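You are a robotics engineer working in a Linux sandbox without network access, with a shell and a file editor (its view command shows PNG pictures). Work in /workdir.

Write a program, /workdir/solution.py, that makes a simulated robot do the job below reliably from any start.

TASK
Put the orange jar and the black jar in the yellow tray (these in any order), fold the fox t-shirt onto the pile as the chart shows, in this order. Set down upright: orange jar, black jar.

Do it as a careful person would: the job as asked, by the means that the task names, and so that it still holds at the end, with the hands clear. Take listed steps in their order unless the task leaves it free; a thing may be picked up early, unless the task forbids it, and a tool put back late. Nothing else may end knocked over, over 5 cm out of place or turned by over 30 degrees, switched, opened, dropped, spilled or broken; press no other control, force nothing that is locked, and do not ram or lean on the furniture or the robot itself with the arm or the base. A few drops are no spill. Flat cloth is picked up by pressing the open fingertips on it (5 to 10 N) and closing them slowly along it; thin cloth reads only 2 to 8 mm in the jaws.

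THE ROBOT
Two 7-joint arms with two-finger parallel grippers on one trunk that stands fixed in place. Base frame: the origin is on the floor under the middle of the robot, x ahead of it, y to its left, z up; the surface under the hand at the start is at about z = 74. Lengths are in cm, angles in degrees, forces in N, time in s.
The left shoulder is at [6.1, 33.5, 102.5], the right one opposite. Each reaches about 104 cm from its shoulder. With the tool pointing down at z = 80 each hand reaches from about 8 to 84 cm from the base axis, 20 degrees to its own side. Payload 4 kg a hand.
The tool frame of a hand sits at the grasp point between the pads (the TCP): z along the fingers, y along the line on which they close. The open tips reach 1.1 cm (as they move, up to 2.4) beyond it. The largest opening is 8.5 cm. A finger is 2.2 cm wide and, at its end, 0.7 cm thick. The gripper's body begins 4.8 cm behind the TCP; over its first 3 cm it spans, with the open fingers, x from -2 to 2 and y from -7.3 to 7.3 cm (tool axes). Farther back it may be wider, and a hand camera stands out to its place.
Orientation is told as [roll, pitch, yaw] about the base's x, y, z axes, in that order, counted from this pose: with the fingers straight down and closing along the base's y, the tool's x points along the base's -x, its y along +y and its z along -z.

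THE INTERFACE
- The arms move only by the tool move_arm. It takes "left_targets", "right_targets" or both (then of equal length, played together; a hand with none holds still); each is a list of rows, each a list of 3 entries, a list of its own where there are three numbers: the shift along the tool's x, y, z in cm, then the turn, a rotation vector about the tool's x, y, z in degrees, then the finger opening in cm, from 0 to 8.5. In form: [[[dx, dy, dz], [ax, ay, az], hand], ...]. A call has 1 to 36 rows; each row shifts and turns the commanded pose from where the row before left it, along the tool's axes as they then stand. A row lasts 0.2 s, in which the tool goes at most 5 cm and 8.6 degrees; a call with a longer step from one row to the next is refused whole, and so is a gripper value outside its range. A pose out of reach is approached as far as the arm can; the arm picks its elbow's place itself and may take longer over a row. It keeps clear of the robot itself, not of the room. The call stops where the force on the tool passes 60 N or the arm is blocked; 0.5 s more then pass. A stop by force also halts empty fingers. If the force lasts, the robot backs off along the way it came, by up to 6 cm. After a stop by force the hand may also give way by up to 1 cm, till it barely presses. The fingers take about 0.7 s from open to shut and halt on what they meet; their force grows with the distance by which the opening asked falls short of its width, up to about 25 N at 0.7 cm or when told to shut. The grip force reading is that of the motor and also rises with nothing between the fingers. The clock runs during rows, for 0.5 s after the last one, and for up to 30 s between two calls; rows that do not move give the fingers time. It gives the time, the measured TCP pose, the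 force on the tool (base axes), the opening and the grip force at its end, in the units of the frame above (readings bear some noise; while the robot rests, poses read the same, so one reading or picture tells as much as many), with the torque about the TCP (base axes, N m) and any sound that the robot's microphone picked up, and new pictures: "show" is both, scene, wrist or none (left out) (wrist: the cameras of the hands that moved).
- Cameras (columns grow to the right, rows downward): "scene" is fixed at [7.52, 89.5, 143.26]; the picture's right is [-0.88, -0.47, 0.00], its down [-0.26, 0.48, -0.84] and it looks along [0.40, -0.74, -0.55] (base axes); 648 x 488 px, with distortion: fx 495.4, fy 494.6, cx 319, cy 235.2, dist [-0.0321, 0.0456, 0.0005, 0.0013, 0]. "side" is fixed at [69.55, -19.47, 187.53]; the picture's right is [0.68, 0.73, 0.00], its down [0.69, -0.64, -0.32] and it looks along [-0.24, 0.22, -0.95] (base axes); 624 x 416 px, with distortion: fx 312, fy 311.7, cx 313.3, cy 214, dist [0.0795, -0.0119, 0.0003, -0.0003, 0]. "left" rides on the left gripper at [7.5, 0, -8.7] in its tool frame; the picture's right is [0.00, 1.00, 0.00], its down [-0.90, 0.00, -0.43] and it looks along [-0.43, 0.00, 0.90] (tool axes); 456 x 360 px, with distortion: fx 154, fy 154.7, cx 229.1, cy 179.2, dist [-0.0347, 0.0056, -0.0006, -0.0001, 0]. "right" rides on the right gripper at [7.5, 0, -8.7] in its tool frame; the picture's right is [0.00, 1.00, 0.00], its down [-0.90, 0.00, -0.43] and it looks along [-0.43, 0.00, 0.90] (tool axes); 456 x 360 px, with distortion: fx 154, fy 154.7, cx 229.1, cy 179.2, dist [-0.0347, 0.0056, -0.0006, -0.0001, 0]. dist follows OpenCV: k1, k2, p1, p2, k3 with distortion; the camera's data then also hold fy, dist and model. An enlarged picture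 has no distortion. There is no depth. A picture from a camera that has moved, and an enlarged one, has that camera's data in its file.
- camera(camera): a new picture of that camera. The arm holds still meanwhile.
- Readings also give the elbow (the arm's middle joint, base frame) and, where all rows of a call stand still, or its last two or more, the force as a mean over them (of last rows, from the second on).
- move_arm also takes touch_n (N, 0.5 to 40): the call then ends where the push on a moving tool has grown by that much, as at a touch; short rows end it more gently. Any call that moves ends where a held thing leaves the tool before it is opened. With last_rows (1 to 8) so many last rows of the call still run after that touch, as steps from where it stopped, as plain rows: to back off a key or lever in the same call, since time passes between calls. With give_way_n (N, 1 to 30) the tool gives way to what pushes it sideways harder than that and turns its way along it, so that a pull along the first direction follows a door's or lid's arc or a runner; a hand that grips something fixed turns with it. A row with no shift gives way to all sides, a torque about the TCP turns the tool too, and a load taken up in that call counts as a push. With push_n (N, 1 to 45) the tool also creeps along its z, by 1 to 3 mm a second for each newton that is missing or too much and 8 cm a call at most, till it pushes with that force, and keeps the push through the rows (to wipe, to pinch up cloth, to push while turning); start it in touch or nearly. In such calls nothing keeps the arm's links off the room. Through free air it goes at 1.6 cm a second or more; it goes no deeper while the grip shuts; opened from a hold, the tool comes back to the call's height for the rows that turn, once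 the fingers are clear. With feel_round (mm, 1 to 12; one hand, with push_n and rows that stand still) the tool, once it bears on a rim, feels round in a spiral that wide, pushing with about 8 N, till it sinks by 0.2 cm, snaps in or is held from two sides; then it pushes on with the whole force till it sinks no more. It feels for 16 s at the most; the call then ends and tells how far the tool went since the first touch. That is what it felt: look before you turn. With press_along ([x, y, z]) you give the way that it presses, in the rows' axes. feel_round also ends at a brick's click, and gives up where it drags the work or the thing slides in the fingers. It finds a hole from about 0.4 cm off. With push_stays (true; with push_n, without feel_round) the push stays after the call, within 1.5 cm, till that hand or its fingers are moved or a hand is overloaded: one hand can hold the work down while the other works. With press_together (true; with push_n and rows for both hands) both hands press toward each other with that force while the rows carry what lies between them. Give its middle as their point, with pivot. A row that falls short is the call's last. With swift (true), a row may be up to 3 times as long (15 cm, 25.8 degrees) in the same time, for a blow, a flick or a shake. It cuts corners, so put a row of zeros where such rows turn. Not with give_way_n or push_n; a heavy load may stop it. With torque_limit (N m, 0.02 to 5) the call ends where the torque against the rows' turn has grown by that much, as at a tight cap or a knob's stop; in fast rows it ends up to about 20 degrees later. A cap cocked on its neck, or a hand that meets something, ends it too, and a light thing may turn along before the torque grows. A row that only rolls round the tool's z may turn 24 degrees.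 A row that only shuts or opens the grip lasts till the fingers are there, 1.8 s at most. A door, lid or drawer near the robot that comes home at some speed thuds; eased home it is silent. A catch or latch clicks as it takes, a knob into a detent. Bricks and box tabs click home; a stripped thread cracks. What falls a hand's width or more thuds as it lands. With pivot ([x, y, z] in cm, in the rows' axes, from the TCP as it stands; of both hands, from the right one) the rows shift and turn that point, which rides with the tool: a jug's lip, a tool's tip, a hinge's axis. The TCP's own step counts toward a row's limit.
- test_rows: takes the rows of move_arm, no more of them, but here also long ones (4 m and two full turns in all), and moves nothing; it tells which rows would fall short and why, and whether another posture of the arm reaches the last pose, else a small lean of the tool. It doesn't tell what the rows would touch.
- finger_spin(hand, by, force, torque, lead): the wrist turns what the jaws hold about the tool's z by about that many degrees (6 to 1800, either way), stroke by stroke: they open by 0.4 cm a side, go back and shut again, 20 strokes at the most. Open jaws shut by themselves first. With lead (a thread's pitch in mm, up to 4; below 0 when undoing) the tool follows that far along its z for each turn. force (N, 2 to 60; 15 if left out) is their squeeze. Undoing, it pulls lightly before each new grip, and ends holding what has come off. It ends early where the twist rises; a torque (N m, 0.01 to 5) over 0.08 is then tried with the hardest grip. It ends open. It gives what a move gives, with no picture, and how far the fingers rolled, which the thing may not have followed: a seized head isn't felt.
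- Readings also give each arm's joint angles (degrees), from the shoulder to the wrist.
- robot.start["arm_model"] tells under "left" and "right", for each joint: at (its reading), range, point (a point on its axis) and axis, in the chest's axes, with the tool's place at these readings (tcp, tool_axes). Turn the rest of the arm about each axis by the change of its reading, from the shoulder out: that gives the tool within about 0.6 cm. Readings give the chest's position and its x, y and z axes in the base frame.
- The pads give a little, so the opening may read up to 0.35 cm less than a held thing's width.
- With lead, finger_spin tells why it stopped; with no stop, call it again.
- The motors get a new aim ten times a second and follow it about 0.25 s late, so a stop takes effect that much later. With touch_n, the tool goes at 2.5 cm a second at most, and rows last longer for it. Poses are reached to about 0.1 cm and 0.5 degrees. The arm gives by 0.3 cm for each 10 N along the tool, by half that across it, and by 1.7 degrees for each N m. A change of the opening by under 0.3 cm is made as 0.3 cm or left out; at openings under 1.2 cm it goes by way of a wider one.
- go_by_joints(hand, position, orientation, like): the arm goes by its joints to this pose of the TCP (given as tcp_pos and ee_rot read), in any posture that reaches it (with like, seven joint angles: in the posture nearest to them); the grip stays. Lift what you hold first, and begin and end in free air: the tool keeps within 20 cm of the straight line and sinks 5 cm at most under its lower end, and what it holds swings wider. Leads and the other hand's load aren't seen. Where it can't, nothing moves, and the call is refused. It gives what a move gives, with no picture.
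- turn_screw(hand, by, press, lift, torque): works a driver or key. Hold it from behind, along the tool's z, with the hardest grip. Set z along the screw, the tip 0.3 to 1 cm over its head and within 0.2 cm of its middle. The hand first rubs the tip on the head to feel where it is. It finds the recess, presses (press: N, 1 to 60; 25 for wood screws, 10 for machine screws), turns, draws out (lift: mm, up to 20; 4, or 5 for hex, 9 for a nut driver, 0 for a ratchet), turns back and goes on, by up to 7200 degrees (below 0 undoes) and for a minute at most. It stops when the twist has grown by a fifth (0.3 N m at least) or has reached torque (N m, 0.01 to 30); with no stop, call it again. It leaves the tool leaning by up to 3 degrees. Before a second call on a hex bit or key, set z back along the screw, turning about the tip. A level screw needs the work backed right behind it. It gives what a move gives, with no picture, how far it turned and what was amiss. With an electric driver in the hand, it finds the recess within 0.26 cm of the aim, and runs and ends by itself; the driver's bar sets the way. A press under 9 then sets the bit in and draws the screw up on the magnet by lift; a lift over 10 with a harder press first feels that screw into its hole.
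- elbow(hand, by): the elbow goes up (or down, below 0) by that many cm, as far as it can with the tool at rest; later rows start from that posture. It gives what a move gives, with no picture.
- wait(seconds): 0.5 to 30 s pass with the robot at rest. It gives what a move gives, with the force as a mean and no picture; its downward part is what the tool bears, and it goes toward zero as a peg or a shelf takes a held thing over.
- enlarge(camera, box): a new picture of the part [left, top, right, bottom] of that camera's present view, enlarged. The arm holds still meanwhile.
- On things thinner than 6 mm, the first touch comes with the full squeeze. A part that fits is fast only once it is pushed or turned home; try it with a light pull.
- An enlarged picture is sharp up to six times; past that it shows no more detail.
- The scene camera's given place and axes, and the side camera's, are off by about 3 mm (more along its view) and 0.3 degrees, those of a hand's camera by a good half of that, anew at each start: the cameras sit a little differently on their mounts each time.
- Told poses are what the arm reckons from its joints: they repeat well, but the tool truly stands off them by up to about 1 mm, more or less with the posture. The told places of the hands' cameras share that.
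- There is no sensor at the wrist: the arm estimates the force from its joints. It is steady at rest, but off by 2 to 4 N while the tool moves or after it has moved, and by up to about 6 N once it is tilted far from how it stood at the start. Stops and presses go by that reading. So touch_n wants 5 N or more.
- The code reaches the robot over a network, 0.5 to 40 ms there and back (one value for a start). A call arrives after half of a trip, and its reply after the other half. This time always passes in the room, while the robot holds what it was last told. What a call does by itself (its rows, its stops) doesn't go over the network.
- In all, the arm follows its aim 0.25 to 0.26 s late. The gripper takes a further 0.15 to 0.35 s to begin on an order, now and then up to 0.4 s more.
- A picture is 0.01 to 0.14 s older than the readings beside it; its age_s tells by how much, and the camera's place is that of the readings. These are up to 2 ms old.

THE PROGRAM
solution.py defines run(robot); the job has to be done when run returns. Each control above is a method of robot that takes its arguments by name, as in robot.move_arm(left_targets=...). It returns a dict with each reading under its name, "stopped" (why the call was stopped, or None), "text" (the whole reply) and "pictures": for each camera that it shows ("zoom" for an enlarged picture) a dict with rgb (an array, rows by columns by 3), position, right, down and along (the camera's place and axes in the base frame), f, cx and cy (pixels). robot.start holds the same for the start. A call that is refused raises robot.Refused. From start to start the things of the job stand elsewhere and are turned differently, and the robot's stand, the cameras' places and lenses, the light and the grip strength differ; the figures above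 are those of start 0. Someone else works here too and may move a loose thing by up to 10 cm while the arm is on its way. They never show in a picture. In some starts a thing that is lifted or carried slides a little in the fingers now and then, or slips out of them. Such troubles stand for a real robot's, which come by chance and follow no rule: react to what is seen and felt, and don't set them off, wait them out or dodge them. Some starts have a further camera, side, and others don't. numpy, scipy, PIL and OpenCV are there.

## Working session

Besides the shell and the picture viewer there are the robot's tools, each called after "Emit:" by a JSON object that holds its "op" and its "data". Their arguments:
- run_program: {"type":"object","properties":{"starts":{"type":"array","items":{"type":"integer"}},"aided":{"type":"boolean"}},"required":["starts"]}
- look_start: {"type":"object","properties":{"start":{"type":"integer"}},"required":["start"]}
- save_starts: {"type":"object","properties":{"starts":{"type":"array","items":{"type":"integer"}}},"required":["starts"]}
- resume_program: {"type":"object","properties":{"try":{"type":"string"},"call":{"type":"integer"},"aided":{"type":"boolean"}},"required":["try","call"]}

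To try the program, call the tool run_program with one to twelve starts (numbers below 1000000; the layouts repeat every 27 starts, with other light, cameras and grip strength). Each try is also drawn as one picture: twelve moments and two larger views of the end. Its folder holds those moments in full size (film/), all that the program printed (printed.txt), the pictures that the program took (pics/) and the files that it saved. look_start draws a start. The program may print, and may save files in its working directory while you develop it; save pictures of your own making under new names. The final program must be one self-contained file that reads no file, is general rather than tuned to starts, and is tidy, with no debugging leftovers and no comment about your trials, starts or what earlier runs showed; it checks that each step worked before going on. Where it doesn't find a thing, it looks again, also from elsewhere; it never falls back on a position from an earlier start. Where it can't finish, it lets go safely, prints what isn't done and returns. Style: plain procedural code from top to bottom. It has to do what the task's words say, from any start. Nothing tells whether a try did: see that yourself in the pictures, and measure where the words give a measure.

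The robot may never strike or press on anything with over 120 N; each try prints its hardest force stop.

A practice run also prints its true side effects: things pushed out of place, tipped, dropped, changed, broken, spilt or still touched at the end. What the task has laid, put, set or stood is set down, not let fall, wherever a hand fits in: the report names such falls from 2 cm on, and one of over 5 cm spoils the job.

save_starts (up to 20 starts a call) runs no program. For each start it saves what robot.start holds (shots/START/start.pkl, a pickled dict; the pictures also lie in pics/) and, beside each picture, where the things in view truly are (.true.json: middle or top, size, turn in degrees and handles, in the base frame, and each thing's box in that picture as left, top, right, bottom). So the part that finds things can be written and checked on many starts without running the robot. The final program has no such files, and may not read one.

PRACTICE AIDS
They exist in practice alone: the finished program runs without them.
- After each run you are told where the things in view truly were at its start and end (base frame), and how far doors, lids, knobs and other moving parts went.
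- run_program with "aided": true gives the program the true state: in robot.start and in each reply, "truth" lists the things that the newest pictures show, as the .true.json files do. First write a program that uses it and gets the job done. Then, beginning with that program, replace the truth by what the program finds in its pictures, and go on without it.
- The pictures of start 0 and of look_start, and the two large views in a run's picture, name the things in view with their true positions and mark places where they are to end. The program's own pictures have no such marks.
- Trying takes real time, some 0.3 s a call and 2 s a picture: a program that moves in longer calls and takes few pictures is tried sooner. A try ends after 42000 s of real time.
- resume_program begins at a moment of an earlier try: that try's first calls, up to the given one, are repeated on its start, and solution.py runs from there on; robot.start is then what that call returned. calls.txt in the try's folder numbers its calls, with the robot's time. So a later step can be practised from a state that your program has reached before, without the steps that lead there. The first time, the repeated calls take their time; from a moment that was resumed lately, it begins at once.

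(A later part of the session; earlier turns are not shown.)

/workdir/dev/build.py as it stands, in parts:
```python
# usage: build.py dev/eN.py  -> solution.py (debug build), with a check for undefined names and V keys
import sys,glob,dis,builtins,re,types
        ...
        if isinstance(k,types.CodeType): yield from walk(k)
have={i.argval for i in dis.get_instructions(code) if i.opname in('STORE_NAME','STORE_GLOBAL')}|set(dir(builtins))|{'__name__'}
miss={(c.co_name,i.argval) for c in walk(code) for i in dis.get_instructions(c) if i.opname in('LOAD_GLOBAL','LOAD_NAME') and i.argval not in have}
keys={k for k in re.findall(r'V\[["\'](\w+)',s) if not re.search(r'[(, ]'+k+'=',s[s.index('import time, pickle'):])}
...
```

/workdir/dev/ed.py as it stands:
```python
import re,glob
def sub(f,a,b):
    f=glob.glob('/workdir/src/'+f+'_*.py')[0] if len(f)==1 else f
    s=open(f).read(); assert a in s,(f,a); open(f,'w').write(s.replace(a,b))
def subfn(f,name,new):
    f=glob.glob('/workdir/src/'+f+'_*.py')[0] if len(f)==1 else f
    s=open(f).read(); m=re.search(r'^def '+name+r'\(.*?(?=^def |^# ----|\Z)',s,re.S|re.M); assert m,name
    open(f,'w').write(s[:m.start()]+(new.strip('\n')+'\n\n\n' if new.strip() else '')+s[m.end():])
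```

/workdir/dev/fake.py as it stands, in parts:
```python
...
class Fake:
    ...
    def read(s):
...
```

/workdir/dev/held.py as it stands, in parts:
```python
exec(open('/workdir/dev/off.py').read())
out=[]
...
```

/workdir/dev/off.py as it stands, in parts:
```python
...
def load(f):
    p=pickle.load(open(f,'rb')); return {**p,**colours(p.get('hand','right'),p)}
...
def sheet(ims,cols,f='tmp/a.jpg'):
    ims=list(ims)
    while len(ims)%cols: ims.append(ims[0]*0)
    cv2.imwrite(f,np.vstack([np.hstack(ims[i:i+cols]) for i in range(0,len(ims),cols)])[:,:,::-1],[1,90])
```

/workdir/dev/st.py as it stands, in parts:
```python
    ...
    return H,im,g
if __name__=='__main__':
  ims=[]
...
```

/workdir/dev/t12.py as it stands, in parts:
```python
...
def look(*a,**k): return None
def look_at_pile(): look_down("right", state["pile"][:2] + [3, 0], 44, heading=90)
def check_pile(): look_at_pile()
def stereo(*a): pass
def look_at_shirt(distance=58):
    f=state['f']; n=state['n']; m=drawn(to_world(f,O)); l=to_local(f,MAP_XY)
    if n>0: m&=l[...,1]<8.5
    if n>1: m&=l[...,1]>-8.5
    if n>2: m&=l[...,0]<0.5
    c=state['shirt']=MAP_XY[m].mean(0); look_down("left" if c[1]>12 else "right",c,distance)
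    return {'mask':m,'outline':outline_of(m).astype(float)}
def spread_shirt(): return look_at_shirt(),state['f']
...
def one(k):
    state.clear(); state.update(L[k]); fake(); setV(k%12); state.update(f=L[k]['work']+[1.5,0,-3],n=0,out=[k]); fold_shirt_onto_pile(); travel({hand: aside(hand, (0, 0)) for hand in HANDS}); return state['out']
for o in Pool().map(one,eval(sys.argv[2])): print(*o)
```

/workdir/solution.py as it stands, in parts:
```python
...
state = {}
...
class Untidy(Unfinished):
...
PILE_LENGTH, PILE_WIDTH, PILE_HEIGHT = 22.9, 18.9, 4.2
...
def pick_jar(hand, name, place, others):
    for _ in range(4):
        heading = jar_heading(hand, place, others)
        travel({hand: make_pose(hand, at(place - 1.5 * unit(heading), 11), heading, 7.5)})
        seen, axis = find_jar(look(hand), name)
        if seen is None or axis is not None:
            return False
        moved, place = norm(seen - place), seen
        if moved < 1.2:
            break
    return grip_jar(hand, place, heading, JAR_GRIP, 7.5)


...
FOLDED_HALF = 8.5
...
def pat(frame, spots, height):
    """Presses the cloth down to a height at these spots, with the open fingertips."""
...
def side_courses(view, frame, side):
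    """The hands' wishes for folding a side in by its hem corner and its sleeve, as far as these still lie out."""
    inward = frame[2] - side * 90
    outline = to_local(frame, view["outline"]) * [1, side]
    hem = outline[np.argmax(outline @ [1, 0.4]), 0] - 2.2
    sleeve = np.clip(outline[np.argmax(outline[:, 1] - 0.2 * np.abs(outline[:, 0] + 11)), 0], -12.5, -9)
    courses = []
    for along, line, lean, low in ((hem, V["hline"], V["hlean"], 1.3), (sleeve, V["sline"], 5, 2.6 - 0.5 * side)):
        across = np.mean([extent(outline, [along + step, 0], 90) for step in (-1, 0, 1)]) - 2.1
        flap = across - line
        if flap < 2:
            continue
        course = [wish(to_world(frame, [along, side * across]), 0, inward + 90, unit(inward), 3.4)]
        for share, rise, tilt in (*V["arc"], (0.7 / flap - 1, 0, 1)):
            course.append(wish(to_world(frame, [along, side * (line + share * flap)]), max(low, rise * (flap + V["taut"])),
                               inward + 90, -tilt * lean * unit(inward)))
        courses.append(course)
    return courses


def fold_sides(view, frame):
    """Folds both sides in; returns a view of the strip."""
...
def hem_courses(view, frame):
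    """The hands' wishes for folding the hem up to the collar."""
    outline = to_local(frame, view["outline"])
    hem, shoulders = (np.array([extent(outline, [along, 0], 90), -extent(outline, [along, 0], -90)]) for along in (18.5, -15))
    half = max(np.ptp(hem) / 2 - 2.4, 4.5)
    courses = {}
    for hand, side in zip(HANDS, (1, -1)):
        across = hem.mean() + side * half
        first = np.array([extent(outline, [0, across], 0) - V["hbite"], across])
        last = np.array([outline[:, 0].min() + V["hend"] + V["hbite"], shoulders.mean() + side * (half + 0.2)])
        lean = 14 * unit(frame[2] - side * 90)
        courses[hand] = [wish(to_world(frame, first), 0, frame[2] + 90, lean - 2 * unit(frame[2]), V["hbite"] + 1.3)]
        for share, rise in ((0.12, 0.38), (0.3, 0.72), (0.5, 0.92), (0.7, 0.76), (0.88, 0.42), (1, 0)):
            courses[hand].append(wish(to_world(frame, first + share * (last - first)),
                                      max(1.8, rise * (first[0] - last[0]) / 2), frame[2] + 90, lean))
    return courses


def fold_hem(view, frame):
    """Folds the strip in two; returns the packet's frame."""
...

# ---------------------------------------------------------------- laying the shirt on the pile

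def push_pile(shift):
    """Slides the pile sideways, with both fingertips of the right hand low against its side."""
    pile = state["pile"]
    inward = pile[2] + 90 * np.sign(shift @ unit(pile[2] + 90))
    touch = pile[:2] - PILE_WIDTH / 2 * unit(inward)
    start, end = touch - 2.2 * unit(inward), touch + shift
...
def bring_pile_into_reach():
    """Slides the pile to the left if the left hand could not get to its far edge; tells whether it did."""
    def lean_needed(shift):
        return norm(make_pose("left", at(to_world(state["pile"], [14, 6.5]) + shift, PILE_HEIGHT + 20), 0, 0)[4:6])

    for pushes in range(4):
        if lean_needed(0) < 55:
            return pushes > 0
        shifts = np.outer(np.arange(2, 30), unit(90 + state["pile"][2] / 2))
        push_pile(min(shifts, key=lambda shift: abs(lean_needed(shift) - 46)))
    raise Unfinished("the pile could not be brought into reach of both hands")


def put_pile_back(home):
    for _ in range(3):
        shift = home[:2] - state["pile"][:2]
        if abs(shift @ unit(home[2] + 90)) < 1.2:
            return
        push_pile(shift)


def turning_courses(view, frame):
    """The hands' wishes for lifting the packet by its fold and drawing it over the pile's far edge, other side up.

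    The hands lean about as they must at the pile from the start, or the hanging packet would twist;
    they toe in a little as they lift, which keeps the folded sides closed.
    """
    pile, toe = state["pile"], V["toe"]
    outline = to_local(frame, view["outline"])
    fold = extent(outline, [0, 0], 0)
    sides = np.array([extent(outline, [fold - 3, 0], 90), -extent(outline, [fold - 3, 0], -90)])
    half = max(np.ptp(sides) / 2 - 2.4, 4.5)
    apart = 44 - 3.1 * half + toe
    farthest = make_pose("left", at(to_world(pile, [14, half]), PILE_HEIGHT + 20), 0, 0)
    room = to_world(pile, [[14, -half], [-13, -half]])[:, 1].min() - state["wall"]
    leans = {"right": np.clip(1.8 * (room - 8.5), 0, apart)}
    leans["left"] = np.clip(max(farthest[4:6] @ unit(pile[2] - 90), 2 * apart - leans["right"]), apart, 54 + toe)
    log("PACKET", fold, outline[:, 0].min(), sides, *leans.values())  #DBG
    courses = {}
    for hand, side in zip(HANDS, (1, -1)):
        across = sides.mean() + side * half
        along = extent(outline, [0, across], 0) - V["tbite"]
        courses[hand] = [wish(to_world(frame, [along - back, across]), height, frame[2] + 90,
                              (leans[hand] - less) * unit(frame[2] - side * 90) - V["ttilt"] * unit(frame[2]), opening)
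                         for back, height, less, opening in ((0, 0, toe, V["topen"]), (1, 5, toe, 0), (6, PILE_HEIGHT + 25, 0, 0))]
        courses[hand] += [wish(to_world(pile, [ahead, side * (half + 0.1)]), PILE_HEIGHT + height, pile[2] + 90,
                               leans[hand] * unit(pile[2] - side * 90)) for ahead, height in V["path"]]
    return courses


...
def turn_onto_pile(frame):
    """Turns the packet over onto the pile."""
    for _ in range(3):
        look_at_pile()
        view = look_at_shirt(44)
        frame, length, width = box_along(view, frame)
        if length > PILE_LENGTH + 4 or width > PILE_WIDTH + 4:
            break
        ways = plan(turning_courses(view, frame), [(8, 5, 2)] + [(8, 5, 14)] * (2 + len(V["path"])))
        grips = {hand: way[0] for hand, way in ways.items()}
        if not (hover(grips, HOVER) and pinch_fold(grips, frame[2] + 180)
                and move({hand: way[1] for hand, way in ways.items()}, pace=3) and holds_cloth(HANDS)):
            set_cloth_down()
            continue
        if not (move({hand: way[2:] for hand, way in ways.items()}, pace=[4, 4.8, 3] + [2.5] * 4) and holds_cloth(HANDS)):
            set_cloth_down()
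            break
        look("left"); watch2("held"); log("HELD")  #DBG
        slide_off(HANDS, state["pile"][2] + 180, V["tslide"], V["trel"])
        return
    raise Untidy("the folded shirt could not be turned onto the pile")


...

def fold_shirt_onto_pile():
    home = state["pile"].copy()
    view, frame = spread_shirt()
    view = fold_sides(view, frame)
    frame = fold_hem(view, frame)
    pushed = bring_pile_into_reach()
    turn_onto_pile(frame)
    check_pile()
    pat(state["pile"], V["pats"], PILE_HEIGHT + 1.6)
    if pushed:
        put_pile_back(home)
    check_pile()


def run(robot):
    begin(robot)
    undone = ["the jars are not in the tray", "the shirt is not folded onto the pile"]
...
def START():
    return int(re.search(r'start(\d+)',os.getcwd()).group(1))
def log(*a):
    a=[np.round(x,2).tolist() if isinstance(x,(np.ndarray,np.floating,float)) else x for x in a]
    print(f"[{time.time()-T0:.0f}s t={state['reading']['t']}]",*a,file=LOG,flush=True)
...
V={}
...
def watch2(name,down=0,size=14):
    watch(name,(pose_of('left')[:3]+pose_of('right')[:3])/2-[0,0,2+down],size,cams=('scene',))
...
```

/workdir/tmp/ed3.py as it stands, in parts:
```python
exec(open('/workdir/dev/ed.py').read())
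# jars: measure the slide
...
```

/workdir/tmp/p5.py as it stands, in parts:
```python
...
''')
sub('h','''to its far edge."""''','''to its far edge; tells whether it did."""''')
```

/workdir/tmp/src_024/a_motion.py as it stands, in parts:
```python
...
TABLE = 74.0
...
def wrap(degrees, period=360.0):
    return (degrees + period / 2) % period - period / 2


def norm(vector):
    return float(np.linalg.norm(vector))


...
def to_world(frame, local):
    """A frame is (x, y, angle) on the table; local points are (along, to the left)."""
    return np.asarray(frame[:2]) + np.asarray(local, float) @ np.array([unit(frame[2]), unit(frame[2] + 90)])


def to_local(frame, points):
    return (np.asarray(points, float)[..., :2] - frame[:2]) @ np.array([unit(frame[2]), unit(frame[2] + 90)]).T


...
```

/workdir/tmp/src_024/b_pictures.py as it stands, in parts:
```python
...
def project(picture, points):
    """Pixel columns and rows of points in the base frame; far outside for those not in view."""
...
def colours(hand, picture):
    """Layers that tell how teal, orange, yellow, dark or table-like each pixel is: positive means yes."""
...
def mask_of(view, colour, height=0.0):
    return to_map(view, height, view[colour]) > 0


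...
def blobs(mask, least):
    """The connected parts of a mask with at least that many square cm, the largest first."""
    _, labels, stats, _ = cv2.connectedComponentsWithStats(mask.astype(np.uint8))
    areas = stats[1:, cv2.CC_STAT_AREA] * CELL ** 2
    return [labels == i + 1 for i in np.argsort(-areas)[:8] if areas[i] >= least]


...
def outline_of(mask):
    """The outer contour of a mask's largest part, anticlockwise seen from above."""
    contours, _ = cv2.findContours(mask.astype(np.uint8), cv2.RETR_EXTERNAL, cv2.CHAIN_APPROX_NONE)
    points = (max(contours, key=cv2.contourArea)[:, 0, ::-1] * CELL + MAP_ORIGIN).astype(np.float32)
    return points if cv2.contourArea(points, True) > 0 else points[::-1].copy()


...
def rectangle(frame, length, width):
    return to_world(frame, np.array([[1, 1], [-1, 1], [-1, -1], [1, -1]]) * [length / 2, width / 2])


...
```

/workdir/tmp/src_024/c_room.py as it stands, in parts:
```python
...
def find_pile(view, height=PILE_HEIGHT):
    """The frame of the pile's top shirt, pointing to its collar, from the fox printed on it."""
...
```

View /workdir/tmp/a.jpg

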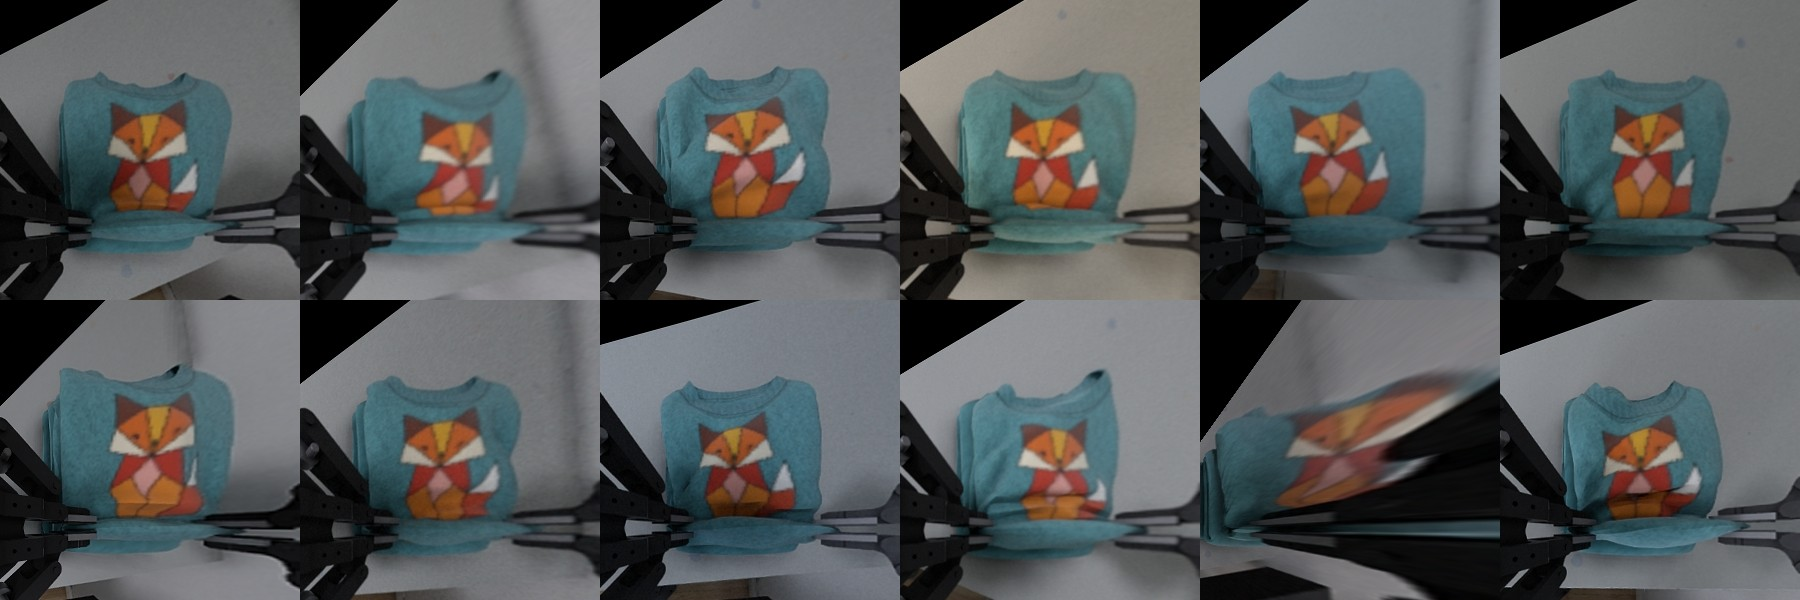

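View /workdir/runs/024_start3255/film.png

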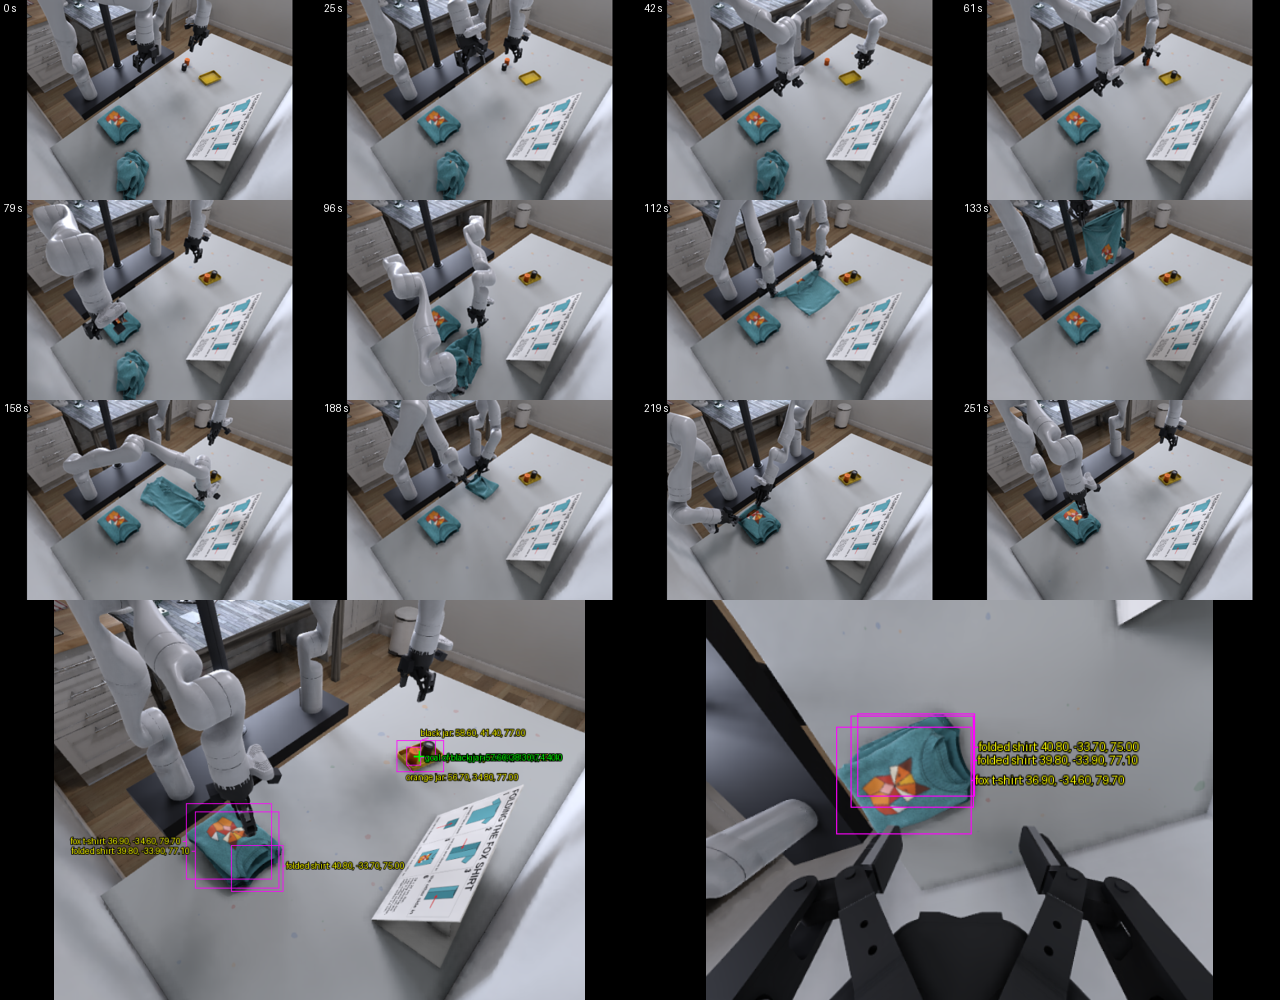

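```bash
cd /workdir && cat > /tmp/p.py <<'E'
exec(open('/workdir/dev/ed.py').read())
sub('g','((hem, V["hline"], V["hlean"], 1.3), (sleeve, V["sline"], 5, 2.6 - 0.5 * side))','((hem, FOLDED_HALF - 0.2, 30, 1.3), (sleeve, FOLDED_HALF - 0.3 * side, 5, 2.6 - 0.5 * side))')
sub('g','(*V["arc"], ','((0.8, 0.5, 0.3), (0.1, 0.9, 0.7), (-0.6, 0.58, 1), ')
sub('g','(flap + V["taut"])','(flap + 0.9)')
sub('g','- V["hbite"], across]','- 2.7, across]')
sub('g','V["hend"] + V["hbite"],','1.6,')
sub('g','V["hbite"] + 1.3)','4)')
sub('h','pile, toe = state["pile"], V["toe"]','pile, toe = state["pile"], 12')
sub('h','V["tbite"]','1.3'); sub('h','V["ttilt"]','6'); sub('h','V["topen"]','4')
sub('h','for ahead, height in V["path"]]','for ahead, height in OVER_PILE]')
sub('h','len(V["path"])','len(OVER_PILE)')
sub('h','V["tslide"], V["trel"])','2.8, 3.2)')
sub('h','''on the pile

def push_pile''','''on the pile

OVER_PILE = ((14, 25), (14, 20), (8.8, 18.5), (-0.3, 10.5), (-5.4, 5), (-7, 2.2))
PATS = ((4, -1.5), (4, 1.5), (0.5, 1.5), (0.5, -1.5), (-3, -1.5), (-3, 1.5), (-8, 2.5), (-8, -2.5))


def push_pile''')
sub('h','''        look("left"); watch2("held"); log("HELD")  #DBG
''','')
sub('h','''        look_at_pile()
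        view = look_at_shirt(44)''','''        view = look_at_shirt(44)''')
sub('h','far edge; tells whether it did."""','far edge."""')
sub('h','''    for pushes in range(4):
        if lean_needed(0) < 55:
            return pushes > 0''','''    for _ in range(4):
        if lean_needed(0) < 55:
            return''')
subfn('i','fold_shirt_onto_pile','''
def fold_shirt_onto_pile():
    view, frame = spread_shirt()
    view = fold_sides(view, frame)
    frame = fold_hem(view, frame)
    look_at_pile()
    home = state["pile"].copy()
    try:
        bring_pile_into_reach()
        turn_onto_pile(frame)
        check_pile()
        pat(state["pile"], PATS, PILE_HEIGHT + 1.6)
    finally:
        put_pile_back(home)
    check_pile()
''')
E
python3 /tmp/p.py; grep -n 'V\[' src/*.py; cat > dev/final.py <<'E'
# builds the clean solution.py from src
import glob,dis,builtins,types,re
s=''.join(l for f in sorted(glob.glob('/workdir/src/[a-z]_*.py')) for l in open(f) if '#DBG' not in l)
s=re.sub(r'\n+(# -----)',r'\n\n\n\1',s).rstrip('\n')+'\n'
code=compile(s,'solution.py','exec')
def walk(c):
    yield c
    for k in c.co_consts:
        if isinstance(k,types.CodeType): yield from walk(k)
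have={i.argval for i in dis.get_instructions(code) if i.opname in('STORE_NAME','STORE_GLOBAL')}
used={i.argval for c in walk(code) for i in dis.get_instructions(c) if i.opname in('LOAD_GLOBAL','LOAD_NAME')}
assert not used-have-set(dir(builtins))-{'__name__'},used-have-set(dir(builtins))
print('unused',have-used-{'run','__doc__'},'lines',len(s.splitlines()),'long',sum(len(l)>130 for l in s.splitlines()))
open('/workdir/solution.py','w').write(s)
E
cat > dev/e17.py <<'E'
def setV(k): pass
_run=run
def run(robot):
    setV(START()//27%12); state['reading']=robot.start; log(V)
    try: _run(robot)
    except Exception as e:
        import traceback; log(traceback.format_exc()); print('EXC',e)
E
python3 dev/t12.py dev/e17.py "[0,4,9,16,20,25]" | sed 's/fold_over\/pinch_edges/pe/g' | cut -c1-170; python3 dev/final.py; ls runs/024_start3255/pics | tail -8; cat runs/024_start3255/pics/$(ls runs/024_start3255/pics | grep json | tail -3 | head -1) | head -c 900
```

```text
0 P2 P4 P8 pe(g5.0 c0.1 s-0.8) pe(g5.0 c-0.1 s-1.4) P10
4 P1 P17 P10 pe(g6.2 c-0.3 s-0.8) pe(g5.9 c-0.5 s-1.1) P4
9 P0 P11 P3 P2
16 P2 P2 P2 P1 turn_onto_pile/slide_off(g9.8 c0.7 s-19.3)
20 P0 P7 P2 pe(g5.9 c0.3 s0.7) pe(g5.9 c0.1 s0.5) P5
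25 P11 P1 P3 pe(g5.9 c-0.2 s-2.2) pe(g5.9 c-0.4 s-2.7) P1 turn_onto_pile/slide_off(g9.5 c0.9 s-20.0)
unused set() lines 1500 long 3
163_zoom.json
163_zoom.png
165_left.json
165_left.png
166_zoom.json
166_zoom.png
169_zoom.json
169_zoom.png
{"position": [46.58, 40.1, 118.11], "right": [1.0, -0.0048, -0.0002], "down": [-0.0043, -0.9055, 0.4244], "along": [-0.0022, -0.4244, -0.9055], "f": 154.0, "cx": 229.1, "cy": 179.2, "fy": 154.7, "dist": [-0.0347, 0.0056, -0.0006, -0.0001, 0], "model": "radial", "age_s": 0.021}
```

```bash
cd /workdir && python3 -c "
L=[4,9,20,26,1,5,14,16,19,22,23,25]
print([27*(121+i)+l for i,l in enumerate(L)])"; cp -r src tmp/src_025; cp solution.py tmp/clean_025.py
```

```text
[3271, 3303, 3341, 3374, 3376, 3407, 3443, 3472, 3502, 3532, 3560, 3589]
```

Emit:
{"op": "run_program", "data": {"starts": [3271,3303,3341,3374,3376,3407,3443,3472,3502,3532,3560,3589]}}

```text
start 3271: the program ran to its end; ended at 316 s after 163 calls; force stops 0; side effects: none; picture: runs/025_start3271/film.png
truly, at the start (base frame, cm): orange jar middle [35.5, 18.4, 76.6], turned -84.0 degrees; jar tray top [57.6, 5.1, 74.4], turned -110.0 degrees; black jar middle [39.9, 10.0, 76.6], turned -59.0 degrees; fox t-shirt middle [70.7, -67.5, 77.6], its own corners (two of the hem, then the upper outer ends) [[62.8, -67.3, 74.2], [70.0, -66.4, 74.2], [75.3, -76.8, 74.1], [65.4, -59.1, 74.1]], the middle of its top edge [78.9, -68.9, 74.5], 19% lying open; yellow tray middle [57.6, 5.1, 75.2], turned -110.0 degrees
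truly, at the end (base frame, cm): orange jar middle [58.9, 8.2, 77.0], turned -168.0 degrees; jar tray top [57.6, 5.1, 74.4], turned -110.0 degrees; black jar middle [56.1, 0.9, 77.0], turned 45.0 degrees; fox t-shirt middle [38.4, -69.4, 79.7], its own corners (two of the hem, then the upper outer ends) [[49.3, -67.6, 78.6], [46.0, -75.7, 78.3], [37.4, -73.8, 80.4], [39.3, -67.5, 79.9]], the middle of its top edge [49.1, -71.7, 78.3], 25% lying open; folding chart middle [81.7, -32.1, 87.3], turned -92.0 degrees; yellow tray middle [57.6, 5.1, 75.2], turned -110.0 degrees; folded shirt middle [39.7, -69.4, 77.1], turned -97.0 degrees

start 3303: the program ran to its end; ended at 315 s after 162 calls; force stops 0; side effects: none; picture: runs/025_start3303/film.png
truly, at the start (base frame, cm): orange jar middle [36.5, 15.8, 76.6], turned -111.0 degrees; jar tray top [53.9, 15.8, 74.4], turned -78.0 degrees; black jar middle [39.5, 5.6, 76.6], turned -91.0 degrees; fox t-shirt middle [66.0, -67.3, 77.6], its own corners (two of the hem, then the upper outer ends) [[58.1, -67.0, 74.2], [65.3, -66.2, 74.2], [70.5, -76.7, 74.1], [60.8, -58.8, 74.1]], the middle of its top edge [74.2, -68.8, 74.5], 19% lying open; folded shirt middle [43.0, -72.1, 77.1], turned -84.0 degrees; yellow tray middle [53.9, 15.8, 75.2], turned -78.0 degrees; folded shirt middle [44.1, -71.2, 75.0], turned -87.0 degrees
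truly, at the end (base frame, cm): orange jar middle [53.2, 19.3, 77.0], turned -159.0 degrees; jar tray top [53.9, 15.8, 74.4], turned -78.0 degrees; black jar middle [54.9, 11.5, 77.0], turned 55.0 degrees; fox t-shirt middle [41.1, -73.0, 79.6], its own corners (two of the hem, then the upper outer ends) [[50.7, -68.8, 78.6], [50.7, -73.9, 79.0], [44.3, -79.2, 79.3], [42.5, -71.1, 80.2]], the middle of its top edge [52.4, -71.9, 78.3], 25% lying open; yellow tray middle [53.9, 15.8, 75.2], turned -78.0 degrees; folding chart middle [88.8, -31.5, 87.3], turned -93.0 degrees

start 3341: the program ran to its end; ended at 313 s after 162 calls; force stops 0; side effects: none; picture: runs/025_start3341/film.png
truly, at the start (base frame, cm): orange jar middle [33.5, 28.6, 76.6], turned -107.0 degrees; jar tray top [57.0, 19.5, 74.4], turned -114.0 degrees; black jar middle [40.0, 20.4, 76.6], turned -104.0 degrees; fox t-shirt middle [71.2, -56.5, 77.6], its own corners (two of the hem, then the upper outer ends) [[63.6, -54.5, 74.2], [70.8, -55.3, 74.2], [73.6, -66.6, 74.1], [67.9, -47.1, 74.1]], the middle of its top edge [78.9, -59.7, 74.5], 20% lying open; yellow tray middle [57.0, 19.5, 75.2], turned -114.0 degrees; folded shirt middle [41.3, -60.6, 77.1], turned -105.0 degrees; folded shirt middle [42.3, -60.5, 75.0], turned -108.0 degrees
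truly, at the end (base frame, cm): orange jar middle [55.5, 16.2, 77.0], turned -31.0 degrees; jar tray top [57.0, 19.5, 74.4], turned -114.0 degrees; black jar middle [58.2, 22.6, 77.0], turned 164.0 degrees; fox t-shirt middle [39.3, -59.8, 79.6], its own corners (two of the hem, then the upper outer ends) [[50.1, -58.6, 78.7], [45.6, -64.8, 78.6], [38.3, -63.4, 79.1], [39.6, -58.7, 79.5]], the middle of its top edge [50.3, -62.6, 78.3], 26% lying open; yellow tray middle [57.0, 19.5, 75.2], turned -114.0 degrees; folded shirt middle [40.7, -59.6, 77.1], turned -106.0 degrees; folded shirt middle [41.5, -60.0, 75.0], turned -105.0 degrees; folding chart middle [85.5, -21.6, 87.3], turned -97.0 degrees

start 3374: the program ran to its end; ended at 351 s after 175 calls; force stops 0; side effects: none; picture: runs/025_start3374/film.png
truly, at the start (base frame, cm): orange jar middle [32.9, 24.6, 76.6], turned -83.0 degrees; jar tray top [55.9, 18.1, 74.4], turned -56.0 degrees; black jar middle [40.4, 18.9, 76.6], turned -111.0 degrees; fox t-shirt middle [70.7, -56.9, 77.6], its own corners (two of the hem, then the upper outer ends) [[62.9, -57.7, 74.2], [69.9, -55.8, 74.2], [76.4, -65.5, 74.1], [64.4, -49.2, 74.1]], the middle of its top edge [79.1, -57.2, 74.5], 20% lying open; yellow tray middle [55.9, 18.1, 75.2], turned -56.0 degrees; folded shirt middle [38.2, -63.9, 77.1], turned -93.0 degrees; folded shirt middle [39.2, -64.0, 75.0], turned -96.0 degrees; folding chart middle [85.9, -20.5, 87.3], turned -79.0 degrees
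truly, at the end (base frame, cm): orange jar middle [54.3, 20.7, 77.0], turned -116.0 degrees; jar tray top [55.9, 18.1, 74.4], turned -56.0 degrees; black jar middle [58.0, 14.8, 77.0], turned 51.0 degrees; fox t-shirt middle [36.7, -63.8, 79.6], its own corners (two of the hem, then the upper outer ends) [[47.0, -60.8, 78.6], [45.8, -67.9, 78.6], [39.8, -68.6, 80.0], [40.1, -69.1, 81.0]], the middle of its top edge [47.6, -63.2, 78.4], 26% lying open; yellow tray middle [55.9, 18.1, 75.2], turned -56.0 degrees; folded shirt middle [37.7, -64.0, 77.1], turned -93.0 degrees; folded shirt middle [38.8, -63.7, 75.0], turned -92.0 degrees; folding chart middle [85.9, -20.5, 87.3], turned -79.0 degrees

start 3376: the program ran to its end; ended at 256 s after 134 calls; force stops 0; side effects: none; picture: runs/025_start3376/film.png
truly, at the start (base frame, cm): orange jar middle [34.4, 45.2, 76.6], turned -81.0 degrees; jar tray top [53.0, 44.2, 74.4], turned -70.0 degrees; black jar middle [38.9, 37.1, 76.6], turned -83.0 degrees; fox t-shirt middle [69.6, -37.7, 77.6], its own corners (two of the hem, then the upper outer ends) [[62.3, -40.9, 74.2], [68.5, -37.0, 74.2], [77.7, -44.2, 74.1], [61.2, -32.4, 74.1]], the middle of its top edge [77.6, -35.5, 74.5], 20% lying open; yellow tray middle [53.0, 44.2, 75.2], turned -70.0 degrees
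truly, at the end (base frame, cm): orange jar middle [51.8, 47.6, 77.0], turned -174.0 degrees; jar tray top [53.0, 44.2, 74.4], turned -70.0 degrees; black jar middle [54.1, 40.7, 77.0], turned 40.0 degrees; fox t-shirt middle [40.5, -46.0, 79.4], its own corners (two of the hem, then the upper outer ends) [[53.0, -40.9, 78.3], [49.0, -50.9, 78.9], [39.3, -48.8, 79.0], [41.4, -44.8, 79.6]], the middle of its top edge [51.4, -48.2, 78.3], 26% lying open; folded shirt middle [40.8, -45.6, 77.1], turned -98.0 degrees; yellow tray middle [53.0, 44.2, 75.2], turned -70.0 degrees; folded shirt middle [41.8, -46.0, 75.0], turned -101.0 degrees

start 3407: the program ran to its end; ended at 244 s after 134 calls; force stops 0; side effects: none; picture: runs/025_start3407/film.png
truly, at the start (base frame, cm): orange jar middle [34.5, 45.2, 76.6], turned -75.0 degrees; jar tray top [53.8, 42.6, 74.4], turned -118.0 degrees; black jar middle [41.2, 39.1, 76.6], turned -97.0 degrees; fox t-shirt middle [73.2, -32.7, 77.6], its own corners (two of the hem, then the upper outer ends) [[65.4, -31.3, 74.2], [72.7, -31.5, 74.2], [76.3, -42.6, 74.1], [69.2, -23.6, 74.1]], the middle of its top edge [81.1, -35.3, 74.5], 19% lying open; yellow tray middle [53.8, 42.6, 75.2], turned -118.0 degrees; folded shirt middle [41.9, -39.8, 77.1], turned -106.0 degrees; folded shirt middle [42.8, -39.7, 75.0], turned -108.0 degrees
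truly, at the end (base frame, cm): orange jar middle [52.3, 39.3, 77.0], turned -36.0 degrees; jar tray top [53.8, 42.6, 74.4], turned -118.0 degrees; black jar middle [55.9, 46.1, 77.0], turned 145.0 degrees; fox t-shirt middle [41.5, -39.3, 79.6], its own corners (two of the hem, then the upper outer ends) [[54.1, -34.8, 78.2], [47.8, -42.8, 78.3], [43.0, -43.3, 80.0], [41.2, -36.3, 80.2]], the middle of its top edge [52.6, -40.8, 78.3], 26% lying open; folded shirt middle [41.8, -39.8, 77.1], turned -106.0 degrees; folded shirt middle [42.8, -39.7, 75.0], turned -108.0 degrees; yellow tray middle [53.8, 42.6, 75.2], turned -118.0 degrees

start 3443: the program ran to its end; ended at 245 s after 135 calls; force stops 0; side effects: none; picture: runs/025_start3443/film.png
truly, at the start (base frame, cm): orange jar middle [40.4, 58.6, 76.6], turned -80.0 degrees; jar tray top [56.9, 51.0, 74.4], turned -86.0 degrees; black jar middle [46.1, 52.2, 76.6], turned -102.0 degrees; fox t-shirt middle [70.7, -23.5, 77.6], its own corners (two of the hem, then the upper outer ends) [[62.8, -23.4, 74.2], [70.0, -22.4, 74.2], [75.3, -32.8, 74.1], [65.3, -15.1, 74.1]], the middle of its top edge [78.9, -24.9, 74.5], 19% lying open; folded shirt middle [44.5, -17.5, 77.1], turned -75.0 degrees; folded shirt middle [45.5, -16.2, 75.0], turned -78.0 degrees; yellow tray middle [56.9, 51.0, 75.2], turned -86.0 degrees
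truly, at the end (base frame, cm): orange jar middle [57.0, 54.4, 77.0], turned 158.0 degrees; jar tray top [56.9, 51.0, 74.4], turned -86.0 degrees; black jar middle [57.1, 47.0, 77.0], turned -3.0 degrees; fox t-shirt middle [43.7, -17.9, 79.6], its own corners (two of the hem, then the upper outer ends) [[53.1, -11.5, 78.6], [54.5, -19.7, 78.3], [46.5, -19.8, 79.0], [44.6, -14.9, 79.6]], the middle of its top edge [54.6, -15.2, 78.3], 26% lying open; folded shirt middle [44.5, -17.5, 77.1], turned -75.0 degrees; folded shirt middle [45.5, -16.2, 75.0], turned -78.0 degrees; yellow tray middle [56.9, 51.0, 75.2], turned -86.0 degrees

start 3472: the program ran to its end; ended at 285 s after 142 calls; force stops 0; side effects: none; picture: runs/025_start3472/film.png
truly, at the start (base frame, cm): orange jar middle [33.7, 48.6, 76.6], turned -66.0 degrees; jar tray top [53.6, 38.0, 74.4], turned -63.0 degrees; black jar middle [37.5, 35.0, 76.6], turned -81.0 degrees; fox t-shirt middle [71.5, -37.0, 77.6], its own corners (two of the hem, then the upper outer ends) [[63.7, -35.6, 74.2], [71.0, -35.8, 74.2], [74.5, -46.9, 74.1], [67.6, -27.9, 74.1]], the middle of its top edge [79.4, -39.7, 74.5], 20% lying open; yellow tray middle [53.6, 38.0, 75.2], turned -63.0 degrees; folded shirt middle [42.6, -43.5, 77.1], turned -71.0 degrees; folded shirt middle [43.5, -42.5, 75.0], turned -74.0 degrees; folding chart middle [88.9, -6.9, 87.3], turned -89.0 degrees
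truly, at the end (base frame, cm): orange jar middle [52.1, 41.3, 77.0], turned -158.0 degrees; jar tray top [53.6, 38.0, 74.4], turned -63.0 degrees; black jar middle [55.7, 34.1, 77.0], turned 36.0 degrees; fox t-shirt middle [41.7, -43.7, 79.5], its own corners (two of the hem, then the upper outer ends) [[49.9, -36.1, 78.7], [50.1, -45.3, 79.3], [46.3, -47.0, 79.0], [40.5, -41.9, 79.3]], the middle of its top edge [52.6, -39.9, 78.3], 26% lying open; folded shirt middle [42.6, -43.5, 77.1], turned -71.0 degrees; yellow tray middle [53.6, 38.0, 75.2], turned -63.0 degrees; folded shirt middle [43.5, -42.5, 75.0], turned -74.0 degrees

start 3502: the program ran to its end; ended at 262 s after 144 calls; force stops 0; side effects: none; picture: runs/025_start3502/film.png
truly, at the start (base frame, cm): orange jar middle [38.2, 38.7, 76.6], turned -108.0 degrees; jar tray top [57.5, 32.7, 74.4], turned -108.0 degrees; black jar middle [45.0, 26.0, 76.6], turned -61.0 degrees; fox t-shirt middle [80.7, -45.2, 77.6], its own corners (two of the hem, then the upper outer ends) [[73.2, -47.8, 74.2], [79.7, -44.4, 74.2], [88.2, -52.4, 74.1], [72.8, -39.2, 74.1]], the middle of its top edge [88.9, -43.7, 74.5], 19% lying open; yellow tray middle [57.5, 32.7, 75.2], turned -108.0 degrees
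truly, at the end (base frame, cm): orange jar middle [56.4, 29.5, 77.0], turned -61.0 degrees; jar tray top [57.5, 32.7, 74.4], turned -108.0 degrees; black jar middle [58.9, 36.2, 77.0], turned -157.0 degrees; fox t-shirt middle [42.3, -50.0, 79.5], its own corners (two of the hem, then the upper outer ends) [[52.6, -46.6, 78.5], [50.9, -54.5, 78.4], [43.4, -53.5, 79.2], [45.9, -54.6, 80.2]], the middle of its top edge [53.7, -49.5, 78.3], 27% lying open; yellow tray middle [57.5, 32.7, 75.2], turned -108.0 degrees; folded shirt middle [42.8, -50.0, 77.1], turned -92.0 degrees; folded shirt middle [43.8, -49.8, 75.0], turned -94.0 degrees

start 3532: the program ran to its end; ended at 240 s after 131 calls; force stops 0; side effects: none; picture: runs/025_start3532/film.png
truly, at the start (base frame, cm): orange jar middle [39.1, 48.9, 76.6], turned -74.0 degrees; jar tray top [59.8, 45.4, 74.4], turned -67.0 degrees; black jar middle [46.3, 45.4, 76.6], turned -92.0 degrees; fox t-shirt middle [73.3, -25.6, 77.6], its own corners (two of the hem, then the upper outer ends) [[65.6, -27.4, 74.2], [72.4, -24.7, 74.2], [80.1, -33.4, 74.1], [66.0, -18.8, 74.1]], the middle of its top edge [81.6, -24.8, 74.5], 20% lying open; yellow tray middle [59.8, 45.4, 75.2], turned -67.0 degrees; folded shirt middle [45.5, -39.6, 77.1], turned -78.0 degrees; folded shirt middle [46.6, -38.4, 75.0], turned -81.0 degrees
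truly, at the end (base frame, cm): orange jar middle [58.5, 49.0, 77.0], turned -166.0 degrees; jar tray top [59.8, 45.4, 74.4], turned -67.0 degrees; black jar middle [61.3, 42.1, 77.0], turned 14.0 degrees; fox t-shirt middle [45.4, -39.8, 79.5], its own corners (two of the hem, then the upper outer ends) [[54.3, -31.1, 78.6], [55.9, -41.5, 78.7], [47.3, -43.5, 79.0], [44.7, -38.1, 79.2]], the middle of its top edge [56.0, -37.0, 78.3], 27% lying open; folded shirt middle [45.5, -39.6, 77.1], turned -78.0 degrees; folded shirt middle [46.6, -38.4, 75.0], turned -81.0 degrees; yellow tray middle [59.8, 45.4, 75.2], turned -67.0 degrees

start 3560: the program ran to its end; ended at 270 s after 143 calls; force stops 0; side effects: none; picture: runs/025_start3560/film.png
truly, at the start (base frame, cm): orange jar middle [33.2, 44.6, 76.6], turned -117.0 degrees; jar tray top [56.0, 42.5, 74.4], turned -88.0 degrees; black jar middle [38.0, 35.1, 76.6], turned -91.0 degrees; fox t-shirt middle [68.7, -40.4, 77.6], its own corners (two of the hem, then the upper outer ends) [[61.1, -38.2, 74.2], [68.3, -39.1, 74.2], [70.8, -50.5, 74.1], [65.6, -30.9, 74.1]], the middle of its top edge [76.3, -43.7, 74.5], 19% lying open; yellow tray middle [56.0, 42.5, 75.2], turned -88.0 degrees; folded shirt middle [39.1, -46.2, 77.1], turned -81.0 degrees; folded shirt middle [40.2, -45.1, 75.0], turned -84.0 degrees; folding chart middle [83.9, 9.6, 87.3], turned -97.0 degrees
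truly, at the end (base frame, cm): orange jar middle [56.2, 46.2, 77.0], turned 133.0 degrees; jar tray top [56.0, 42.5, 74.4], turned -88.0 degrees; black jar middle [56.3, 38.4, 77.0], turned 6.0 degrees; fox t-shirt middle [38.5, -45.7, 79.5], its own corners (two of the hem, then the upper outer ends) [[48.0, -37.0, 78.5], [47.3, -48.9, 78.7], [40.9, -49.5, 79.7], [38.5, -43.4, 80.2]], the middle of its top edge [49.8, -43.5, 78.3], 27% lying open; yellow tray middle [56.0, 42.5, 75.2], turned -88.0 degrees; folded shirt middle [39.1, -46.2, 77.1], turned -81.0 degrees; folded shirt middle [40.2, -45.1, 75.0], turned -84.0 degrees

start 3589: the program ran to its end; ended at 236 s after 132 calls; force stops 0; side effects: none; picture: runs/025_start3589/film.png
truly, at the start (base frame, cm): orange jar middle [34.9, 51.2, 76.6], turned -95.0 degrees; jar tray top [58.5, 48.2, 74.4], turned -74.0 degrees; black jar middle [38.7, 39.6, 76.6], turned -67.0 degrees; fox t-shirt middle [74.7, -31.1, 77.6], its own corners (two of the hem, then the upper outer ends) [[66.8, -31.5, 74.2], [73.9, -30.0, 74.2], [80.0, -40.0, 74.1], [68.7, -23.1, 74.1]], the middle of its top edge [83.0, -31.8, 74.5], 20% lying open; yellow tray middle [58.5, 48.2, 75.2], turned -74.0 degrees; folded shirt middle [41.4, -37.1, 77.1], turned -63.0 degrees; folded shirt middle [42.1, -36.6, 75.0], turned -65.0 degrees; folding chart middle [82.3, 1.9, 87.3], turned -99.0 degrees
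truly, at the end (base frame, cm): orange jar middle [57.5, 51.3, 77.0], turned 158.0 degrees; jar tray top [58.5, 48.2, 74.4], turned -74.0 degrees; black jar middle [59.8, 44.3, 77.0], turned 27.0 degrees; fox t-shirt middle [40.6, -37.0, 79.6], its own corners (two of the hem, then the upper outer ends) [[46.6, -26.1, 78.5], [48.6, -36.9, 78.7], [45.0, -41.9, 79.1], [40.5, -36.1, 79.6]], the middle of its top edge [50.2, -30.2, 78.3], 27% lying open; folded shirt middle [41.4, -37.1, 77.1], turned -63.0 degrees; folded shirt middle [42.1, -36.6, 75.0], turned -65.0 degrees; yellow tray middle [58.5, 48.2, 75.2], turned -74.0 degrees
```

```bash
cd /workdir; ls runs/025_start3271 runs/025_start3271/film; ls runs/025_start3271/pics | grep png | tail -22 | tr '\n' ' '; cat runs/025_start3271/printed.txt; cat > dev/ev.py <<'E'
# usage: ev.py run "{start:(x,y,yaw)}" : final pile picture of clean runs with the true pile outline (+1.5 cm), and the picture before any push back
exec(open('/workdir/dev/off.py').read())
import json
P=eval(sys.argv[2]); out=[]
def ld(f):
    p=json.load(open(f)); p['rgb']=cv2.imread(f[:-4]+'png')[:,:,::-1].copy(); p['position']=np.array(p['position']); return p
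for d in sorted(glob.glob('runs/'+sys.argv[1]+'*')):
    s=int(d.split('start')[1]); state.clear(); state['edge']=0; pile=np.array(P[s],float)+[0,0,90]; state['pile']=pile
    colours('right',ld(sorted(glob.glob(d+'/pics/*_right.json'))[1]))
    F=[f for f in sorted(glob.glob(d+'/pics/*_zoom.json')) if norm(np.array(json.load(open(f))['position'][:2])-pile[:2])<9]
    p=ld(F[-1]); v={**p,**colours('right',p)}
    size=310;R=15.5
    g=(size/2-np.indices((size,size)))*2*R/size; xy=to_world(pile,np.dstack(g))
    im=cv2.remap(v['rgb'],project(v,np.dstack([xy,g[0]*0+TABLE+5.5])).astype(np.float32),None,cv2.INTER_CUBIC); im=np.clip(im*(200/np.percentile(im,90)),0,255).astype(np.uint8)
    k=size/2/R
    for m,c in((0,(255,0,0)),(1.5,(255,255,0))): cv2.rectangle(im,(int(size/2-(9.45+m)*k),int(size/2-(11.45+m)*k)),(int(size/2+(9.45+m)*k),int(size/2+(11.45+m)*k)),c,1)
    cv2.putText(im,str(s),(3,14),0,0.5,(255,0,0),1); out.append(im)
    o=to_local(pile,outline_of(blobs(mask_of(v,'teal',5.5),150)[0])); top=find_pile(v,6.8)
    print(s,'far %.1f near %.1f left %.1f right %.1f'%(o[:,0].max()-11.45,-o[:,0].min()-11.45,o[:,1].max()-9.45,-o[:,1].min()-9.45),'size',np.ptp(o,axis=0).round(1),'fox',to_local(pile,top).round(1),round(wrap(top[2]-pile[2])))
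sheet(out,6)
E
python3 dev/ev.py 025 "{3271:(39.7,-69.4,-97),3303:(42.5,-72.1,-84),3341:(40.7,-59.6,-106),3374:(37.7,-64,-93),3376:(40.8,-45.6,-98),3407:(41.8,-39.8,-106),3443:(44.5,-17.5,-75),3472:(42.6,-43.5,-71),3502:(42.8,-50,-92),3532:(45.5,-39.6,-78),3560:(39.1,-46.2,-81),3589:(41.4,-37.1,-63)}"
```

```text
runs/025_start3271:
calls.txt
film
film.png
pics
printed.txt
solution.py

runs/025_start3271/film:
00_0s.png
01_26s.png
02_44s.png
03_65s.png
04_83s.png
05_101s.png
06_130s.png
07_160s.png
08_194s.png
09_231s.png
10_272s.png
11_316s.png
109_right.png 110_zoom.png 118_right.png 119_zoom.png 130_right.png 131_zoom.png 141_right.png 142_zoom.png 144_right.png 145_zoom.png 155_right.png 156_zoom.png 158_right.png 159_zoom.png 170_right.png 171_zoom.png 186_right.png 187_zoom.png 190_right.png 191_zoom.png 194_left.png 195_zoom.png 3271 far -0.8 near -0.0 left -0.4 right -0.5 size [22.1 18.1] fox [ 0.7 -0. ] -3
3303 far -0.3 near 0.3 left -0.3 right 0.2 size [22.9 18.8] fox [ 1.  -0.9] -2
3341 far -0.3 near 0.3 left -0.5 right 0.2 size [22.9 18.7] fox [ 1.1 -1. ] 2
3374 far -0.1 near -0.0 left 0.7 right -0.9 size [22.7 18.7] fox [1.1 1.3] 5
3376 far 0.5 near -0.8 left -0.4 right 0.3 size [22.6 18.9] fox [ 1.9 -0.4] -4
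3407 far 0.2 near -0.7 left 0.6 right -0.9 size [22.4 18.6] fox [2.  0.9] 8
3443 far -0.2 near 0.2 left -0.6 right -0.3 size [22.9 18.1] fox [ 1.3 -0.5] 3
3472 far 0.2 near -0.5 left -0.5 right -0.3 size [22.5 18.1] fox [2.1 0.1] -1
3502 far 0.7 near -0.8 left 0.8 right -0.5 size [22.8 19.2] fox [2.1 0.5] 5
3532 far 0.5 near -1.0 left 0.6 right -0.1 size [22.5 19.4] fox [ 1.9 -0.2] 2
3560 far 0.6 near -0.5 left 1.2 right -0.7 size [22.9 19.4] fox [2.1 1.3] 2
3589 far 0.3 near -0.1 left 1.3 right -1.1 size [23.1 19.1] fox [2.3 1.7] 7
```

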